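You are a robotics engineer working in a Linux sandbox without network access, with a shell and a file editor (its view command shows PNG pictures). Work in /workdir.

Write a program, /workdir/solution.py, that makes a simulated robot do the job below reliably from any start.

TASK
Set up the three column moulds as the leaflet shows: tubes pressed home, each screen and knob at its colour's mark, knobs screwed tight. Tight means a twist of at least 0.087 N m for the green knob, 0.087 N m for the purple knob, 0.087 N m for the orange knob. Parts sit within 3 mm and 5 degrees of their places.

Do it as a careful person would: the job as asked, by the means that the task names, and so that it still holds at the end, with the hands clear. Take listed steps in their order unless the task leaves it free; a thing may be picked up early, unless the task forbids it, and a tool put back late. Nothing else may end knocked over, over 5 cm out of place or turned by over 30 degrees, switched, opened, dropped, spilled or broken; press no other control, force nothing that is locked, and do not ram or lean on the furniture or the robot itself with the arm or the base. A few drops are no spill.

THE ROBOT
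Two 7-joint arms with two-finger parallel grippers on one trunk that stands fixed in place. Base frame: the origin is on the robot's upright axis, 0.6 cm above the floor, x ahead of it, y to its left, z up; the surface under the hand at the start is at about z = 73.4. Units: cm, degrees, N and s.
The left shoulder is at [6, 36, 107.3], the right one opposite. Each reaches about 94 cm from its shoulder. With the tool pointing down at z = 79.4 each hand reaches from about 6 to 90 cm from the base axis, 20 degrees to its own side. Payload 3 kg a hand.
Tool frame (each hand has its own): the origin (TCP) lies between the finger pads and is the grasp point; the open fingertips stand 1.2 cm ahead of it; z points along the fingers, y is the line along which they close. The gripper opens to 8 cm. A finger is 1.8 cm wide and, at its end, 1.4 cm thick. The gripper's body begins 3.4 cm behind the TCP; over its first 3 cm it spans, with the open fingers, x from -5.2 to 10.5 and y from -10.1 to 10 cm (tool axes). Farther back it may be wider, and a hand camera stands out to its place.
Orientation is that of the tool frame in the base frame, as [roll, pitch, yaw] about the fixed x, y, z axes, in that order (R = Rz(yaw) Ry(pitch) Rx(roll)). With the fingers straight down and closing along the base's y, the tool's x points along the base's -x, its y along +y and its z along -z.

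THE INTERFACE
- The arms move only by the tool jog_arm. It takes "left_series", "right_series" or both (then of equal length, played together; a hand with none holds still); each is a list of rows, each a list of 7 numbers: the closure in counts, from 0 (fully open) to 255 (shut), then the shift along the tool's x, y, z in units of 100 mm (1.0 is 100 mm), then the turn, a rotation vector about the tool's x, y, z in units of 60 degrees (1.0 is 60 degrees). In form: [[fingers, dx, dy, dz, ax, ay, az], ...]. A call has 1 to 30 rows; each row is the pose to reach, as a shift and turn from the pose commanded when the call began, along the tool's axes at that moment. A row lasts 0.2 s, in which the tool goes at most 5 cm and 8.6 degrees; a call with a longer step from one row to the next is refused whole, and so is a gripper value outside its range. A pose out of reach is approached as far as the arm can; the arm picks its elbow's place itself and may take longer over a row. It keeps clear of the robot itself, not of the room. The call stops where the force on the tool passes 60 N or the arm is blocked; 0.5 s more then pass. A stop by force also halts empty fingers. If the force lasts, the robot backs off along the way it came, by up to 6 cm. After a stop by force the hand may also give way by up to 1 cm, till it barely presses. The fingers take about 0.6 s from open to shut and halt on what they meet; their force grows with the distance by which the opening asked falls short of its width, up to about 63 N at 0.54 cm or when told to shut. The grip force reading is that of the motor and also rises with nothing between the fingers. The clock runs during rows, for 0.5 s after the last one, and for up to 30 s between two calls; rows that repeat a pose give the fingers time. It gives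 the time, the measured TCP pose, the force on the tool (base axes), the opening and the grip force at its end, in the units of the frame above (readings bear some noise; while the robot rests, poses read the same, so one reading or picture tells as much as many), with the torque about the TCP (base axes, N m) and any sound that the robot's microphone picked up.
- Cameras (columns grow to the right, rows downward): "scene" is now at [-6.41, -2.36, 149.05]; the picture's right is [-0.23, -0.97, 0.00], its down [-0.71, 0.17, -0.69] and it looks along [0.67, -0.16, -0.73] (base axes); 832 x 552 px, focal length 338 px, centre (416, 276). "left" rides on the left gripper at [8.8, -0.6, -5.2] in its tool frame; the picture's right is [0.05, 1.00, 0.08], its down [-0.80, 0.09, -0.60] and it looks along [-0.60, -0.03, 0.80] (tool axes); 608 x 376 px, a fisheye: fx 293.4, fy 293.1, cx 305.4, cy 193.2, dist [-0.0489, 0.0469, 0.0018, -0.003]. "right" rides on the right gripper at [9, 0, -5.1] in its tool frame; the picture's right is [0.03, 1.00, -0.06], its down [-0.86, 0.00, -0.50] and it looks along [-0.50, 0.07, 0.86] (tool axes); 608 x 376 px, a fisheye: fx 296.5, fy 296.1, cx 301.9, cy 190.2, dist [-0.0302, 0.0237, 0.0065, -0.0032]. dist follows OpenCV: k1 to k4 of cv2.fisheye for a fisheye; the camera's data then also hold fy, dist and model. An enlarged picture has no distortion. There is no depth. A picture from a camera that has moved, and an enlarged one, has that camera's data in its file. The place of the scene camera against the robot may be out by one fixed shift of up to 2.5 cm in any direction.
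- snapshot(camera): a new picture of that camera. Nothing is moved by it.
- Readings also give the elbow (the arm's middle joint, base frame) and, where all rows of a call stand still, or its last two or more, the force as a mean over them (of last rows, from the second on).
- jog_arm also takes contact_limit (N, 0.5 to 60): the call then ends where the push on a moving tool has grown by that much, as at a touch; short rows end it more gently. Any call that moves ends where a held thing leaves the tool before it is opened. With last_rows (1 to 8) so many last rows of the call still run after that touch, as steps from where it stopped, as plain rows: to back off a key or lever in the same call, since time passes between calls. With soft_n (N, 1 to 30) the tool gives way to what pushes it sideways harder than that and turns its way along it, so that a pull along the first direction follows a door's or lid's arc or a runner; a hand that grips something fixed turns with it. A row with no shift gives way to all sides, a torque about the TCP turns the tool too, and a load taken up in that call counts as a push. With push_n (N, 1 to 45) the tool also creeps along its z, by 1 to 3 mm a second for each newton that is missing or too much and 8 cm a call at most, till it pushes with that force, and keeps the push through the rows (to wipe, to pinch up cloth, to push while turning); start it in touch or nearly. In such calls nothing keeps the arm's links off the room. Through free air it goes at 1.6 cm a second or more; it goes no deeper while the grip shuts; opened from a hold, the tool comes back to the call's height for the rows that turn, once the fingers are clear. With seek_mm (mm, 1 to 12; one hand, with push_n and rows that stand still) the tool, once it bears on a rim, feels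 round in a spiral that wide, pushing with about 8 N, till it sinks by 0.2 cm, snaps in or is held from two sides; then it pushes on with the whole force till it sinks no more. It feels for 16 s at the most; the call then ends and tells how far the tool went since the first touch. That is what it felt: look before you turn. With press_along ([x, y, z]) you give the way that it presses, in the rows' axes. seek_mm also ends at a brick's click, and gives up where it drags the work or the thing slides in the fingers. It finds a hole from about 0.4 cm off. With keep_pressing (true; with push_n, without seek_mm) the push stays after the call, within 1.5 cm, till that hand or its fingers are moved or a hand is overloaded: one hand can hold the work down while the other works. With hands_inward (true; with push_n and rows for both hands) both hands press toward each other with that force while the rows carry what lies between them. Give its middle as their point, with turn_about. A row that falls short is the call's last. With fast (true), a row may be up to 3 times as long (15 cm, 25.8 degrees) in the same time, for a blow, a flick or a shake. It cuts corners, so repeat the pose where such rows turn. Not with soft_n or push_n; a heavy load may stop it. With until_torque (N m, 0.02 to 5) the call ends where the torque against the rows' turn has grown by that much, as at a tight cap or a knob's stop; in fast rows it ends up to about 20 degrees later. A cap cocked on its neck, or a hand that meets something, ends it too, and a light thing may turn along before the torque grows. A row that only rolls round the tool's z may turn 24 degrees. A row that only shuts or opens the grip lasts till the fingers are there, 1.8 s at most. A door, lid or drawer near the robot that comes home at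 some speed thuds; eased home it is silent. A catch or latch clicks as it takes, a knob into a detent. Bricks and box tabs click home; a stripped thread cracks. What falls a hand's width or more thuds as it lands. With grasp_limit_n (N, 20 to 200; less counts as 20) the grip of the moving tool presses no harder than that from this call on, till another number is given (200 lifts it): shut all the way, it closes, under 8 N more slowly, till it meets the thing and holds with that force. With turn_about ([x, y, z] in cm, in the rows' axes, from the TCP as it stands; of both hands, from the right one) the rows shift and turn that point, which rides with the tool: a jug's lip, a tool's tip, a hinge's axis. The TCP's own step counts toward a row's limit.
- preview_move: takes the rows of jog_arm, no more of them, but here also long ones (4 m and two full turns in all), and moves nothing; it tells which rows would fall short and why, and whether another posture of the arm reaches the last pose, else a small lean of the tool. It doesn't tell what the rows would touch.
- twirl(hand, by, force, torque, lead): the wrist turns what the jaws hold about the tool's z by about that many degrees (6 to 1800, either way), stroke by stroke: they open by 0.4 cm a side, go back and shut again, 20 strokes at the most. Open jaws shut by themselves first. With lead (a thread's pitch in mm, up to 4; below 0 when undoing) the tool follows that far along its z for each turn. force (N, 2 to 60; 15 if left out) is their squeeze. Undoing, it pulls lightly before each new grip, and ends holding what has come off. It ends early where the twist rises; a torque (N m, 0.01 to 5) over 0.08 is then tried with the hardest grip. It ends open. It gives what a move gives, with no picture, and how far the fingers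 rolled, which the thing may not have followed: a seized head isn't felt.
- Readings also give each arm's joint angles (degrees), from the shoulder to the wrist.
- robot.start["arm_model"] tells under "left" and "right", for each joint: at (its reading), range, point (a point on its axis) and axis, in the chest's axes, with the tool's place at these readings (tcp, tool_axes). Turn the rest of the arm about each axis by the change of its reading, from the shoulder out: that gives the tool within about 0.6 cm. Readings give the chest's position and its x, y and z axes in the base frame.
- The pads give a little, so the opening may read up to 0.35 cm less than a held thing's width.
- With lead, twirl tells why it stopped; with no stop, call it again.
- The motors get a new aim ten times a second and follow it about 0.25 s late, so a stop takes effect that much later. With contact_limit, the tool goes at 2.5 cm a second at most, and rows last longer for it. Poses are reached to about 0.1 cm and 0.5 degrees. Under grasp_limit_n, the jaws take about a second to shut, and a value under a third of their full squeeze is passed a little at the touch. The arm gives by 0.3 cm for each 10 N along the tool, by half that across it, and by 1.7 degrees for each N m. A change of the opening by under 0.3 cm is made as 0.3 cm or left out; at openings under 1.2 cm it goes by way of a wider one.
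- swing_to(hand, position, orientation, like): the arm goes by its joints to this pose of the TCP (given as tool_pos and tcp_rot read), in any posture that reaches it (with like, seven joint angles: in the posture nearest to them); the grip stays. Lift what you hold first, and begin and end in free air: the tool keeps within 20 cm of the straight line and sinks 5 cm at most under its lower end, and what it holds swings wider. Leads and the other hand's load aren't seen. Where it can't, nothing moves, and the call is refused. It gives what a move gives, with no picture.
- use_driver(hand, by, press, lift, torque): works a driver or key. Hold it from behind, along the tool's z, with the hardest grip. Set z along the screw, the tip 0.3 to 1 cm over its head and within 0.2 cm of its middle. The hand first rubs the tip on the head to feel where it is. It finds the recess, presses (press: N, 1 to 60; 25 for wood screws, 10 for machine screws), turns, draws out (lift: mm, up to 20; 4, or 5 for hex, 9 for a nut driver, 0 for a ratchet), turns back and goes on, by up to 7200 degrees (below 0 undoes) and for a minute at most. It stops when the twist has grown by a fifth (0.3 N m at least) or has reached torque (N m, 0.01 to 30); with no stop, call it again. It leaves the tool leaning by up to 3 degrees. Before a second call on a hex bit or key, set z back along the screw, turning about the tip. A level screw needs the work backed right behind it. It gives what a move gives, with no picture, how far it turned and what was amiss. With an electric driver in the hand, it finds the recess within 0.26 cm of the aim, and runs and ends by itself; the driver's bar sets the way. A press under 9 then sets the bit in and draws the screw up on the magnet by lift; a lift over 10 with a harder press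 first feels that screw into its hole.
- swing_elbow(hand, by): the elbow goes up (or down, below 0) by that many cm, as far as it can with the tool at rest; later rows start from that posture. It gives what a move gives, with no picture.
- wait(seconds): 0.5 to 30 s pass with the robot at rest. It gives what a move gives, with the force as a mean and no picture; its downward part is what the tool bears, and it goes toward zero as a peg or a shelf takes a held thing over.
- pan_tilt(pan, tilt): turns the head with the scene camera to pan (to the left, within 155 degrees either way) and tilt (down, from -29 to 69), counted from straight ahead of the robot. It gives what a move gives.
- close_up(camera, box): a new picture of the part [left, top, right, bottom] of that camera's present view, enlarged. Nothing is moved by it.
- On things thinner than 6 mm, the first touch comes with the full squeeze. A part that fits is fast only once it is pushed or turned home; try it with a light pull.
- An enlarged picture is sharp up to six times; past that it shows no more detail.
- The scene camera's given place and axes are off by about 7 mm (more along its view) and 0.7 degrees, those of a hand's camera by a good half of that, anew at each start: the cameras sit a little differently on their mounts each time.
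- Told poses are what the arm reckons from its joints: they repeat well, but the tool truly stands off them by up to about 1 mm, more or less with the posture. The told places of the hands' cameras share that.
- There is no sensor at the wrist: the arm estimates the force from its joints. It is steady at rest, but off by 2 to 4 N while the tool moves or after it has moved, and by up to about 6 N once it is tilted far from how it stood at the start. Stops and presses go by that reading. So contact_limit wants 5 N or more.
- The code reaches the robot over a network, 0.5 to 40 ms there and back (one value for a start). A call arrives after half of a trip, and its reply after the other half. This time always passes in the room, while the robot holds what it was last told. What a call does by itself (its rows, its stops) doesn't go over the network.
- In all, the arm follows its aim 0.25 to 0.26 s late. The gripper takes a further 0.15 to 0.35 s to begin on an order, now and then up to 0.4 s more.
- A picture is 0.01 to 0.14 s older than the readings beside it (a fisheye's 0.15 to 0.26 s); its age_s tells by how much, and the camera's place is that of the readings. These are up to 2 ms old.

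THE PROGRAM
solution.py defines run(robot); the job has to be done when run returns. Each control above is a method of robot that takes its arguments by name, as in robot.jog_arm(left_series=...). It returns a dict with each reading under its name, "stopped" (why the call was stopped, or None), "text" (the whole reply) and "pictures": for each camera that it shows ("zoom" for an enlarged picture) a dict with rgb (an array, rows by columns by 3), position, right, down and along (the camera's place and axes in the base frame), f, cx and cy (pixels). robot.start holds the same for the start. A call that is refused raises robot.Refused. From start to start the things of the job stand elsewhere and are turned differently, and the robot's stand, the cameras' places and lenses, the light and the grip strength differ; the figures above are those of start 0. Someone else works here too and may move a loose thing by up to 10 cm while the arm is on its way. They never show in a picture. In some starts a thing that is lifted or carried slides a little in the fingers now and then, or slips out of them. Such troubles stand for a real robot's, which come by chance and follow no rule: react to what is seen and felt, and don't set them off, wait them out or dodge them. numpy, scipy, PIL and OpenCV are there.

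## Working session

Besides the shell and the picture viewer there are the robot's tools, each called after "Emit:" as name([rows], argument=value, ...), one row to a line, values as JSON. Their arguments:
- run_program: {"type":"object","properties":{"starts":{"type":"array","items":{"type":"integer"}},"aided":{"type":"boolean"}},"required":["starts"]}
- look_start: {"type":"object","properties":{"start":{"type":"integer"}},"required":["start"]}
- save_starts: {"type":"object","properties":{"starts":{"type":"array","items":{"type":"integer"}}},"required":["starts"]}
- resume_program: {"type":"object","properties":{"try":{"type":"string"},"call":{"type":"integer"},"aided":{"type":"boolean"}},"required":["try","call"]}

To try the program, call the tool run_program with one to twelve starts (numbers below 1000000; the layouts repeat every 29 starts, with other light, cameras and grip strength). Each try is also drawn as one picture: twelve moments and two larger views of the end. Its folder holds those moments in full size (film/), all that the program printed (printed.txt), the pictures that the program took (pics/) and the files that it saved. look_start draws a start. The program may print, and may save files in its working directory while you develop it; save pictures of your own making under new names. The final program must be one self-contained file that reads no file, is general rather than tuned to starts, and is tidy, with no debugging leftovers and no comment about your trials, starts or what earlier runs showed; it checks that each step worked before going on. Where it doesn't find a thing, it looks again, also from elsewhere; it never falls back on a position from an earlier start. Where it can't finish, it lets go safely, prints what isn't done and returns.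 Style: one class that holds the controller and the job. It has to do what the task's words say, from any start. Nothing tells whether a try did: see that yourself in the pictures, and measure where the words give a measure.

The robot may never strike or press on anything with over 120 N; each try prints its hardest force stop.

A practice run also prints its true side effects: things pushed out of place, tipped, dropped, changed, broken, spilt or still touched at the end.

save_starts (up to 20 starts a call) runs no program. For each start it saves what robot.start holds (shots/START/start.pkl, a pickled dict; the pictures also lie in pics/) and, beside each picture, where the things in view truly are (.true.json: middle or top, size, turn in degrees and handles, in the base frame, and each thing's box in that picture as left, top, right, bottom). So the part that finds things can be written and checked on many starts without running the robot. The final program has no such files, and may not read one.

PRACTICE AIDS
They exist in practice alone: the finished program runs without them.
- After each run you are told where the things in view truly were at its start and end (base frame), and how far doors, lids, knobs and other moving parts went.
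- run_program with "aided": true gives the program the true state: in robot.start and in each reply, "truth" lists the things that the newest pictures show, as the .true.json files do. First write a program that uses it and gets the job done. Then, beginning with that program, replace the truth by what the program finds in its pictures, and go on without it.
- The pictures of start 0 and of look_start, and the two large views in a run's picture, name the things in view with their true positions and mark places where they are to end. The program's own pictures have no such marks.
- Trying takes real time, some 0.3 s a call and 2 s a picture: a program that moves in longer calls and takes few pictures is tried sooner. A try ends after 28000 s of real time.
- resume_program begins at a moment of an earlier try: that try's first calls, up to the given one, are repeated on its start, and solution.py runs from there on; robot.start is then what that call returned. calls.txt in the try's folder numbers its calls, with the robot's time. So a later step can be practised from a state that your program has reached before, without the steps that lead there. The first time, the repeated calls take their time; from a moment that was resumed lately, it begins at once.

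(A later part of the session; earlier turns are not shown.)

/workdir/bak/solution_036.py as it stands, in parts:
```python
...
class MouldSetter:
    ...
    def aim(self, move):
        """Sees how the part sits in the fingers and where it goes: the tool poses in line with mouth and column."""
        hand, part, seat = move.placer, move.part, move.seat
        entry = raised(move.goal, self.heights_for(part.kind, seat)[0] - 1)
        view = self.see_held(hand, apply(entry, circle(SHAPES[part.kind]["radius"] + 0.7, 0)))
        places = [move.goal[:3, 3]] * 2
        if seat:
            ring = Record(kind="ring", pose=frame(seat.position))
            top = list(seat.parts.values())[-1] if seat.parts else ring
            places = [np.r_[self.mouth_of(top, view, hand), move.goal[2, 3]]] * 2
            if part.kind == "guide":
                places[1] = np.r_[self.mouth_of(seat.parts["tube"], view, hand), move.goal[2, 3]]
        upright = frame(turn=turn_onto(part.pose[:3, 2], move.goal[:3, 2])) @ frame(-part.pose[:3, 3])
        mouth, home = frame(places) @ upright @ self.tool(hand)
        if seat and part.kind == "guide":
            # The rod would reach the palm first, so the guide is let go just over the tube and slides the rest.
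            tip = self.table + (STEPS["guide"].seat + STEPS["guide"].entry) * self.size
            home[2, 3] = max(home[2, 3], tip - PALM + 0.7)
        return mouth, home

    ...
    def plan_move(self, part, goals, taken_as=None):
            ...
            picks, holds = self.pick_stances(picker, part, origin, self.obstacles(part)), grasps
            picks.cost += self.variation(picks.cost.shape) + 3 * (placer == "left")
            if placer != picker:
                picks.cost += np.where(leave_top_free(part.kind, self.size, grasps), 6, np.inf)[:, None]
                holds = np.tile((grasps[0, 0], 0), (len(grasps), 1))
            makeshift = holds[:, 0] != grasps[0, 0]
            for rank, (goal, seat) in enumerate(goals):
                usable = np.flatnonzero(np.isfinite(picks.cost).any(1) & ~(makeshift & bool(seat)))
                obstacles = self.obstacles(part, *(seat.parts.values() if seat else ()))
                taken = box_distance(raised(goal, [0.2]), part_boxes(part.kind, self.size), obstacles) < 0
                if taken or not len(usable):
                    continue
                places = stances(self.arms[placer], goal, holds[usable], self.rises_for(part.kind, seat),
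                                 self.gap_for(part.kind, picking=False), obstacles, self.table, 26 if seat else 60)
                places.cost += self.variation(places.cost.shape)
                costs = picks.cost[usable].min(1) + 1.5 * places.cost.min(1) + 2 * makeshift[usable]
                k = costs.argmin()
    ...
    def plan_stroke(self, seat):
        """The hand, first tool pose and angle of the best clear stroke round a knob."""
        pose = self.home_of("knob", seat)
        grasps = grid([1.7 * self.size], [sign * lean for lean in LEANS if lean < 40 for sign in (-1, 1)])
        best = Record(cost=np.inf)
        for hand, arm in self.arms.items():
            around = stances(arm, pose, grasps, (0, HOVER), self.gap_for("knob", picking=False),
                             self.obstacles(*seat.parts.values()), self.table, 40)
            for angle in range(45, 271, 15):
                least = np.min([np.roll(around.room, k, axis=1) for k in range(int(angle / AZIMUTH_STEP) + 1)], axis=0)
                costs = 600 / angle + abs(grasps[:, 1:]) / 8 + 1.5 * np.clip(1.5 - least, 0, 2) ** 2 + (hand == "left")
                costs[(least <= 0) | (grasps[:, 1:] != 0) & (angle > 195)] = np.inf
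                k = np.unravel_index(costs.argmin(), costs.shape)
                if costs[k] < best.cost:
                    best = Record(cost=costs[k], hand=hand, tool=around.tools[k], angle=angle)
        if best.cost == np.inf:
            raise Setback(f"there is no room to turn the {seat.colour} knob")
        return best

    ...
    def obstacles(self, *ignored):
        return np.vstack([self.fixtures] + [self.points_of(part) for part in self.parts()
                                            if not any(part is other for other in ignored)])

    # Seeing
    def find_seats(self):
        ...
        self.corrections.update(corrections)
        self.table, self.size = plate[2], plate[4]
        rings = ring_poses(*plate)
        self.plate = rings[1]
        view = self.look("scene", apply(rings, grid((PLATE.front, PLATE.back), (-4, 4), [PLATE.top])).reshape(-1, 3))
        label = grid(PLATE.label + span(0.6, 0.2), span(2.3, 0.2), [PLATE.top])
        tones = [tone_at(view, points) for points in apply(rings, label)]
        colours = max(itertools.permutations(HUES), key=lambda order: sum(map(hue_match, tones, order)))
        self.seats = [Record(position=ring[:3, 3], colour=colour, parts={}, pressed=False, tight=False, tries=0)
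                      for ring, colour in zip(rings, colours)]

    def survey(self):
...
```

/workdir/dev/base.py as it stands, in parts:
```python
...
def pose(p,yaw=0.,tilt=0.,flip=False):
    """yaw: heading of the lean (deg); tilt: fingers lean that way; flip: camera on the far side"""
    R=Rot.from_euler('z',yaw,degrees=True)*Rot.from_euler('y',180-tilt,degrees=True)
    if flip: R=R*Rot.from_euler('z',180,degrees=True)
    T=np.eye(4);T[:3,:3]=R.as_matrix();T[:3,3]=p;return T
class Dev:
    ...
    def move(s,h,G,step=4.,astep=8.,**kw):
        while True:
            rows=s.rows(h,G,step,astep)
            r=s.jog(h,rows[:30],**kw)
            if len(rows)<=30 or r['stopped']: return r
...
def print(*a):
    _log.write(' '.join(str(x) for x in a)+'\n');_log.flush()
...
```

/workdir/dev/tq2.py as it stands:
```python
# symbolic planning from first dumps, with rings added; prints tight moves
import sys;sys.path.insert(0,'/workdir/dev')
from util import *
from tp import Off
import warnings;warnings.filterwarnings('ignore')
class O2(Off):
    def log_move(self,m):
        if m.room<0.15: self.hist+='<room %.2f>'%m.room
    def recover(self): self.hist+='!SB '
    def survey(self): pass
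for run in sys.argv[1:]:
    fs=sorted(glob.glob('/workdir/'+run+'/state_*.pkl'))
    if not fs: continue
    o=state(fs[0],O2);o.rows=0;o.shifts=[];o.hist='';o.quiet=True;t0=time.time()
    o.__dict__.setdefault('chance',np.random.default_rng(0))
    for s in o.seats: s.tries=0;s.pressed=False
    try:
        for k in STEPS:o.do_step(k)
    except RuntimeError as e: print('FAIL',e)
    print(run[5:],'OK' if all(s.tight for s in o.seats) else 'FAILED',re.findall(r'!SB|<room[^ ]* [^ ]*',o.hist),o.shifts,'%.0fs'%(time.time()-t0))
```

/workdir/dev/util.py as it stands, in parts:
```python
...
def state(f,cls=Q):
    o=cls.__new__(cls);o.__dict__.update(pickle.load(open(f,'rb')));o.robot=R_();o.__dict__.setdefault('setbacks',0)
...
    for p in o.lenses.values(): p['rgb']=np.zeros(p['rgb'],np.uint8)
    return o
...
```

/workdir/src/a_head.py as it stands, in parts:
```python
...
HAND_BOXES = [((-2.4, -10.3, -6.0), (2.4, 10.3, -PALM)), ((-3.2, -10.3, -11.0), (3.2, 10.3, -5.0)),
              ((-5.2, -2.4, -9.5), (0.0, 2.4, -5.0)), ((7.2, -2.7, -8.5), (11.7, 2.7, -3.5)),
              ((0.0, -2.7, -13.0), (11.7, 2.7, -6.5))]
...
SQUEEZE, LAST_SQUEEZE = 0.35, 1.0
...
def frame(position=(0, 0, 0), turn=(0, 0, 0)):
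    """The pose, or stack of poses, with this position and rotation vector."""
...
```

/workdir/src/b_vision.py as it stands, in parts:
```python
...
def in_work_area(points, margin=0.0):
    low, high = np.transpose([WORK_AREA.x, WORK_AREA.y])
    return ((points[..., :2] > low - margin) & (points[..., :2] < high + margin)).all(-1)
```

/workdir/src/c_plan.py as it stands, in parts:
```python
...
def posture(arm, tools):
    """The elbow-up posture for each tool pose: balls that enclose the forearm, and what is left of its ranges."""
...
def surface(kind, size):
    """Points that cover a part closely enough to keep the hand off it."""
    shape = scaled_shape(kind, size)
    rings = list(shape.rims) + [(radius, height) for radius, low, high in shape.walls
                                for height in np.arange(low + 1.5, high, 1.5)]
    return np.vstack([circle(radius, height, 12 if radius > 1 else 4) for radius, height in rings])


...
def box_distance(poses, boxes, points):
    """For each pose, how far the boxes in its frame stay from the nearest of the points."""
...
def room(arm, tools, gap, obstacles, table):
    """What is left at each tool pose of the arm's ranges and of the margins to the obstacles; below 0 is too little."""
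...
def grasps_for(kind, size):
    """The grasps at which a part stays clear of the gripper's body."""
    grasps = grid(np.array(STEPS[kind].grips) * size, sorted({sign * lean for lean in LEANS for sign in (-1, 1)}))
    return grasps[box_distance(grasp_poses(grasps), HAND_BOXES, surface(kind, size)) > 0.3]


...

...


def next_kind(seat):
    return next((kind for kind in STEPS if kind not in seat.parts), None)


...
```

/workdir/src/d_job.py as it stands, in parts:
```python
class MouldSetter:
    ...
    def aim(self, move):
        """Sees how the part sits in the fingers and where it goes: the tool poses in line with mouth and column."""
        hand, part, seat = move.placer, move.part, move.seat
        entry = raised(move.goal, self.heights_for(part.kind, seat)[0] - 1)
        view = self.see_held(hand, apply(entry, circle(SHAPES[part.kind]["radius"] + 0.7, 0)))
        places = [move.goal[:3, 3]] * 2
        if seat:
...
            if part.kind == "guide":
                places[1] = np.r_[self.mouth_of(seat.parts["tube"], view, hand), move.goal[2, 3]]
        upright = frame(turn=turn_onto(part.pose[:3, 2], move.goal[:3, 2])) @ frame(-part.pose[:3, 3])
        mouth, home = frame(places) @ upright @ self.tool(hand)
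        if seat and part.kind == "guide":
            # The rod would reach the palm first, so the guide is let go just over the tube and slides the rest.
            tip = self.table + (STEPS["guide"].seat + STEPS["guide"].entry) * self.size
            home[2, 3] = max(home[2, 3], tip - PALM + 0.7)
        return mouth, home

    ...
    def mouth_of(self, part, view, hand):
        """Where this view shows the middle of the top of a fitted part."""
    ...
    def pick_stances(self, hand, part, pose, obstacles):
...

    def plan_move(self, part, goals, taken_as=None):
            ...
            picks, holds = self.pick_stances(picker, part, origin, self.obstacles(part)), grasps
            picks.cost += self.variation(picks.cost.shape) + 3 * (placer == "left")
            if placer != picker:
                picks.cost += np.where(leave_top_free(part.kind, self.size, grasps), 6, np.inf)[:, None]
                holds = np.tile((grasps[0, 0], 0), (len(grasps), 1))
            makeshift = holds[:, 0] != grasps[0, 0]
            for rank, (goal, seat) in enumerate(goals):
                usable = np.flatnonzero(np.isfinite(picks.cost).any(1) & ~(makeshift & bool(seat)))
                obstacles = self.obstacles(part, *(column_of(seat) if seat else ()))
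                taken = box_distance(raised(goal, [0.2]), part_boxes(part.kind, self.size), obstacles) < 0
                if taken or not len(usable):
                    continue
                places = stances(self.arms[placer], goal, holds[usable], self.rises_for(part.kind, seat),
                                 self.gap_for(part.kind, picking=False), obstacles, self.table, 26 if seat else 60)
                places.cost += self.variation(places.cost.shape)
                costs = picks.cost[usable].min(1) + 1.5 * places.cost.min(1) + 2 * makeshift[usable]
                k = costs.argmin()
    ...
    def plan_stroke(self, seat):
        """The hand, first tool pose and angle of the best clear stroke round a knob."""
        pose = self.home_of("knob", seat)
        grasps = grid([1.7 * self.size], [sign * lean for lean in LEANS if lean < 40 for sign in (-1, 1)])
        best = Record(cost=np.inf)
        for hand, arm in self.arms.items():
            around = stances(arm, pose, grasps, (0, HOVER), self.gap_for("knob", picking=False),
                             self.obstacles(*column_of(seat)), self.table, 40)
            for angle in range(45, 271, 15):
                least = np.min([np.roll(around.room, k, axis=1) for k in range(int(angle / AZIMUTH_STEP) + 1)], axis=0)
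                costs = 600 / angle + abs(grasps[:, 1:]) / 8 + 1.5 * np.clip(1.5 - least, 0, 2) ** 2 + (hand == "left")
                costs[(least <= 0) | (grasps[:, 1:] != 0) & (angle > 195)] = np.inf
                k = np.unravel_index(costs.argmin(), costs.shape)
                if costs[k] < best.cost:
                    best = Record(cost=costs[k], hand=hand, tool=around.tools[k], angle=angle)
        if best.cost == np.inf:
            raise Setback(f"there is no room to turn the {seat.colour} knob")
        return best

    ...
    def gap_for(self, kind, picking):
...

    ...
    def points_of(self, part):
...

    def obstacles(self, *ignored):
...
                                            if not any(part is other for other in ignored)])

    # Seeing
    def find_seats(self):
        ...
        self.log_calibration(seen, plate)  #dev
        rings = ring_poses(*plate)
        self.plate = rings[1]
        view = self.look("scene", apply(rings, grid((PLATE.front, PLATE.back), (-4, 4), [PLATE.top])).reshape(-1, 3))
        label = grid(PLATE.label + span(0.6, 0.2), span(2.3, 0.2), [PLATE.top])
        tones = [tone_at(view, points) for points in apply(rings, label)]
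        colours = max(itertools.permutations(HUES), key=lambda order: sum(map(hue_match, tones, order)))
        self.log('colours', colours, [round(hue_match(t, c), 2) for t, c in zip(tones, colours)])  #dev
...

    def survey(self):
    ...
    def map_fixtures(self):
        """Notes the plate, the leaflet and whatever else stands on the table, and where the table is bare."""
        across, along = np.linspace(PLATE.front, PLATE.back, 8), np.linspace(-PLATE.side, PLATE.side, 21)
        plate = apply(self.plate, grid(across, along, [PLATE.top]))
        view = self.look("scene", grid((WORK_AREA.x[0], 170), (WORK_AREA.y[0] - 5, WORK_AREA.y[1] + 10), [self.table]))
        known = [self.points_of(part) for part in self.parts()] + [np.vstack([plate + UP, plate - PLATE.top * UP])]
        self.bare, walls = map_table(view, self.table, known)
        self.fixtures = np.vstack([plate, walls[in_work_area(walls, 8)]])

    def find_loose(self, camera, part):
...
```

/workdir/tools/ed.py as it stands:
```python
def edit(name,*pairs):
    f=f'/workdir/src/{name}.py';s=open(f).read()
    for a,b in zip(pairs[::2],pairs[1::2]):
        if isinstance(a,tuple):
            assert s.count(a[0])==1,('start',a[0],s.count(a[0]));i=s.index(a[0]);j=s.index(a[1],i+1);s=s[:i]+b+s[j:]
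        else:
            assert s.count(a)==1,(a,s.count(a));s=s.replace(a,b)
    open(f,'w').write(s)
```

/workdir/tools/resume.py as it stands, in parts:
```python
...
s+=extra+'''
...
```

```bash
cd /workdir && python3 - <<'EOF'
import sys;sys.path.insert(0,'tools')
from ed import edit
edit('d_job',
"""        rings = [seat.position + surface("ring", self.size) for seat in self.seats]
        self.fixtures = np.vstack([plate, *rings, walls[in_work_area(walls, 8)]])
""",
"""        self.fixtures = np.vstack([plate, walls[in_work_area(walls, 8)]])
""",
"""        self.seats = [Record(position=ring[:3, 3], colour=colour, parts={}, pressed=False, tight=False, tries=0)
                      for ring, colour in zip(rings, colours)]
""",
"""        self.seats = [Record(position=ring[:3, 3], ring=Record(kind="ring", pose=frame(ring[:3, 3])), colour=colour,
                             parts={}, pressed=False, tight=False, tries=0) for ring, colour in zip(rings, colours)]
""",
"""            ring = Record(kind="ring", pose=frame(seat.position))
            top = list(seat.parts.values())[-1] if seat.parts else ring
            places = [np.r_[self.mouth_of(top, view, hand), move.goal[2, 3]]] * 2
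""",
"""            places = [np.r_[self.mouth_of(column_of(seat)[-1], view, hand), move.goal[2, 3]]] * 2
""",
"self.obstacles(part, *(seat.parts.values() if seat else ()))", "self.obstacles(part, *(column_of(seat) if seat else ()))",
"self.obstacles(*seat.parts.values())", "self.obstacles(*column_of(seat))",
"""        return np.vstack([self.fixtures] + [self.points_of(part) for part in self.parts()
                                            if not any(part is other for other in ignored)])
""",
"""        parts = self.loose + [part for seat in self.seats for part in column_of(seat)]
        return np.vstack([self.fixtures] + [self.points_of(part) for part in parts
                                            if not any(part is other for other in ignored)])
""")
edit('c_plan', """def next_kind(seat):""", '''def column_of(seat):
    """A seat's ring and the parts fitted to it, from the bottom up."""
    return [seat.ring, *seat.parts.values()]


def next_kind(seat):''')
import re
s=open('dev/tq2.py').read()
s=s.replace("    o.fixtures=np.vstack([o.fixtures]+[s.position+surface('ring',o.size) for s in o.seats])\n","")
open('dev/tq2.py','w').write(s)
s=open('dev/util.py').read()
s=s.replace("    for p in o.lenses.values()","    for s in o.seats: s.__dict__.setdefault('ring',Record(kind='ring',pose=frame(s.position)))\n    for p in o.lenses.values()")
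open('dev/util.py','w').write(s)
EOF
python3 build.py; (echo runs/028_start40 runs/037_start49 runs/028_start30 runs/037_start55 runs/033_start68 runs/028_start35 | OMP_NUM_THREADS=1 xargs -P 2 -n 1 timeout 170 python3 dev/tq2.py 2>&1 | cut -c1-250)
```

```text
1630 lines
Looking again: there is no clear way to take a knob.
Looking again: there is no clear way to take a knob.
Looking again: there is no clear way to take a knob.
028_start40 FAILED ['<room 0.07>k6/6', '!SB', '!SB', '!SB'] ['tube'] 30s
037_start49 OK ['<room -0.28>g35/35'] ['guide', 'tube'] 35s
028_start30 OK ['<room 0.13>c12/12', '<room 0.11>c18/18'] ['screen', 'guide'] 29s
037_start55 OK ['<room 0.13>c12/12', '<room 0.04>gL18/18'] ['cup', 'tube'] 31s
033_start68 OK [] ['guide', 'tube'] 29s
028_start35 OK [] ['cup', 'tube'] 31s
```

```bash
cd /workdir && cat > /tmp/q.py <<'EOF'
import sys;sys.path.insert(0,'/workdir/dev')
from util import *
o=state(sorted(glob.glob('/workdir/runs/028_start40/state_*.pkl'))[0])
p=min(o.loose,key=lambda p:np.linalg.norm(p.pose[:2,3]-(88.5,-3.6)))
print('size',o.size,[ (q.kind,q.pose[:2,3]) for q in o.loose if np.linalg.norm(q.pose[:2,3]-p.pose[:2,3])<22],[s.position for s in o.seats])
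o.setbacks=2
G=grasps_for('knob',o.size);ob=o.obstacles(p);gap=o.gap_for('knob',True)
for h in o.arms:
    print(h,np.linalg.norm((o.arms[h].shoulder-p.pose[:3,3])[:2]))
    s=o.pick_stances(h,p,p.pose,ob)
    for k in np.argsort(-s.room.ravel())[:12]:
        i,j=np.unravel_index(k,s.room.shape);T=s.tools[i,j];ps=posture(o.arms[h],T[None])
        print(G[i],j*7.5,'room %.2f cost %.1f'%(s.room[i,j],s.cost[i,j]),'slack %.2f stretch %.2f'%(ps.slack[0],ps.stretch[0]),'off',T[:3,3]-p.pose[:3,3],[round(float(box_distance(T[None],[b],ob)[0]),2) for b in HAND_BOXES])
EOF
python3 /tmp/q.py
```

```text
size 0.9824571817723736 [('tube', array([73.38, 10.98])), ('tube', array([91.53, 11.65])), ('guide', array([74.06,  2.42])), ('knob', array([ 70.88, -14.95])), ('knob', array([88.46, -3.54]))] [array([79.18, -8.33, 73.83]), array([ 79.23, -18.15,  73.83]), array([ 79.29, -27.98,  73.83])]
right 88.6213703867786
[  1.96 -35.  ] 172.5 room -0.46 cost 19.1 slack -0.26 stretch 0.24 off [-0.63 -0.16  1.96] [1.36, 1.5, 0.54, 2.64, 4.05]
[  1.96 -35.  ] 165.0 room -0.49 cost 21.3 slack -0.30 stretch 0.20 off [-0.79 -0.09  1.96] [1.26, 1.31, 0.51, 2.88, 4.19]
[  1.96 -35.  ] 187.5 room -0.49 cost 20.2 slack -0.26 stretch 0.24 off [-0.57 -0.32  1.96] [1.47, 1.64, 0.51, 2.82, 3.62]
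[  1.96 -35.  ] 180.0 room -0.50 cost 20.2 slack -0.20 stretch 0.30 off [-0.6  -0.24  1.96] [1.39, 1.63, 0.5, 2.64, 3.75]
[  1.96 -45.  ] 150.0 room -0.75 cost 25.7 slack -0.31 stretch 0.19 off [-0.64  0.1   1.96] [0.31, 0.61, 0.25, 4.46, 3.01]
[  1.96 -40.  ] 157.5 room -0.90 cost 28.5 slack -0.24 stretch 0.26 off [-0.65  0.01  1.96] [1.11, 0.95, 0.1, 3.43, 3.52]
[  1.96 -40.  ] 150.0 room -0.91 cost 32.0 slack -0.91 stretch 0.09 off [-0.99  0.15  1.96] [0.42, 1.07, 0.6, 3.75, 3.28]
[  1.96 -40.  ] 172.5 room -0.91 cost 28.9 slack 0.19 stretch 0.69 off [-0.63 -0.16  1.96] [1.06, 1.14, 0.09, 2.8, 3.89]
[  1.96 -40.  ] 180.0 room -0.92 cost 29.1 slack 0.23 stretch 0.73 off [-0.6  -0.24  1.96] [1.1, 1.26, 0.08, 2.78, 3.89]
[  1.96 -35.  ] 195.0 room -0.93 cost 30.4 slack -0.83 stretch 0.20 off [-0.64 -0.47  1.96] [1.4, 1.43, 0.57, 2.76, 4.12]
[  1.96 -40.  ] 165.0 room -0.95 cost 29.5 slack 0.04 stretch 0.54 off [-0.65 -0.07  1.96] [1.05, 0.98, 0.05, 3.01, 3.83]
[  1.96 -40.  ] 187.5 room -0.96 cost 30.0 slack 0.19 stretch 0.69 off [-0.57 -0.32  1.96] [1.19, 1.27, 0.04, 3.09, 3.87]
left 91.45056791264479
[  1.96 145.  ] 0.0 room -9.00 cost inf slack -110.63 stretch -10.88 off [-1.34  0.64  2.56] [0.32, 0.94, 0.89, 5.68, 3.15]
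[  1.96 145.  ] 60.0 room -9.00 cost inf slack -177.11 stretch -17.53 off [-1.22 -0.84  2.56] [0.42, 0.18, 0.11, 4.91, 3.16]
[  1.96 145.  ] 67.5 room -9.00 cost inf slack -193.03 stretch -19.12 off [-1.1  -0.99  2.56] [0.27, 0.96, 0.2, 4.57, 3.19]
[  1.96 145.  ] 75.0 room -9.00 cost inf slack -209.94 stretch -20.81 off [-0.96 -1.13  2.56] [0.48, 0.94, 0.28, 4.54, 3.14]
[  1.96 145.  ] 82.5 room -9.00 cost inf slack -227.58 stretch -22.58 off [-0.81 -1.24  2.56] [0.29, 0.92, 0.24, 4.35, 3.14]
[  1.96 145.  ] 90.0 room -9.00 cost inf slack -238.89 stretch -23.71 off [-0.13 -0.27  3.6 ] [-0.66, 0.14, -0.47, 4.07, 2.59]
[  1.96 145.  ] 97.5 room -9.00 cost inf slack -256.47 stretch -25.47 off [0.46 1.41 2.56] [-0.52, 0.14, 0.7, 4.04, 3.2]
[  1.96 135.  ] 345.0 room -9.00 cost inf slack -82.72 stretch -8.09 off [-1.13  0.96  2.56] [-0.16, 0.21, 0.88, 5.36, 2.66]
[  1.96 135.  ] 352.5 room -9.00 cost inf slack -78.89 stretch -7.71 off [-1.24  0.81  2.56] [-0.18, 0.2, 0.76, 5.67, 2.64]
[  1.96 145.  ] 52.5 room -9.00 cost inf slack -162.45 stretch -16.06 off [-1.32 -0.67  2.56] [0.37, 0.35, 0.16, 4.99, 3.13]
[  1.96 145.  ] 7.5 room -9.00 cost inf slack -111.74 stretch -10.99 off [-1.41  0.46  2.56] [0.3, 0.95, 0.43, 6.12, 3.16]
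[  1.96 145.  ] 15.0 room -9.00 cost inf slack -115.07 stretch -11.33 off [-1.46  0.27  2.56] [0.3, 0.93, 0.39, 6.49, 3.16]
```

```bash
cd /workdir && python3 - <<'EOF'
import sys;sys.path.insert(0,'tools')
from ed import edit
edit('a_head', "grips=(2.0, 0.8)", "grips=(2.0, 2.35, 0.8)", "SQUEEZE, LAST_SQUEEZE = 0.35, 1.0", "SQUEEZE, LAST_SQUEEZE = 0.6, 1.0")
EOF
python3 build.py; grep -n "grips\[" src/*.py; cat > /tmp/q2.py <<'EOF'
import sys;sys.path.insert(0,'/workdir/dev')
from util import *
import warnings;warnings.filterwarnings('ignore')
for run in sys.argv[1:]:
    fs=sorted(glob.glob('/workdir/'+run+'/state_*.pkl'))
    if not fs: continue
    o=state(fs[0]);o.setbacks=2;out=[]
    for p in o.loose:
        if p.pose[0,3]<78: continue
        ss=[o.pick_stances(h,p,p.pose,o.obstacles(*o.loose)) for h in o.arms];s=min(ss,key=lambda s:s.cost.min());k=s.cost.argmin()
        if s.room.flat[k]<0.25: out.append('%s %s room %.2f (max %.2f) %s'%(p.kind,p.pose[:2,3],s.room.flat[k],s.room.max(),grasps_for(p.kind,o.size)[k//48]))
    print(int(run.split('start')[1])%29,run[5:],out,flush=True)
EOF
ls -d runs/033_* runs/037_* runs/028_* runs/017_start1[125] | OMP_NUM_THREADS=1 xargs -P 2 -n 6 timeout 250 python3 /tmp/q2.py 2>&1 | sort -n
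```

```text
1630 lines
src/c_plan.py:126:    taker = pointing(STEPS[kind].grips[0] * size * UP, 90, 0)
src/d_job.py:111:            top = apply(part.pose, STEPS[part.kind].grips[0] * self.size * UP)
0 033_start58 []
1 028_start30 []
2 033_start60 []
3 037_start61 []
4 028_start33 []
4 037_start62 []
5 033_start63 []
6 028_start35 ['tube [93.62 10.87] room 0.23 (max 0.46) [ 9.48 45.  ]']
7 033_start65 []
8 033_start66 []
9 028_start38 []
10 033_start68 []
11 017_start11 ['knob [88.63 -3.4 ] room -0.31 (max -0.29) [  2.31 -35.  ]']
11 028_start40 ['knob [88.46 -3.54] room -0.21 (max -0.21) [  2.31 -35.  ]']
12 017_start12 []
13 033_start71 []
14 028_start43 []
14 033_start72 []
15 017_start15 []
16 033_start74 []
17 028_start46 []
17 033_start75 []
18 033_start76 []
19 028_start48 []
19 033_start77 []
20 037_start49 ['guide [86.62  0.38] room -0.28 (max -0.28) [  1.79 -35.  ]']
21 037_start50 []
22 037_start51 []
23 037_start52 []
24 037_start53 []
25 037_start54 []
26 037_start55 []
27 037_start27 []
27 037_start56 []
28 037_start57 []
```

```bash
cd /workdir && python3 build.py && python3 -c "import solution"
```

```text
1630 lines
```

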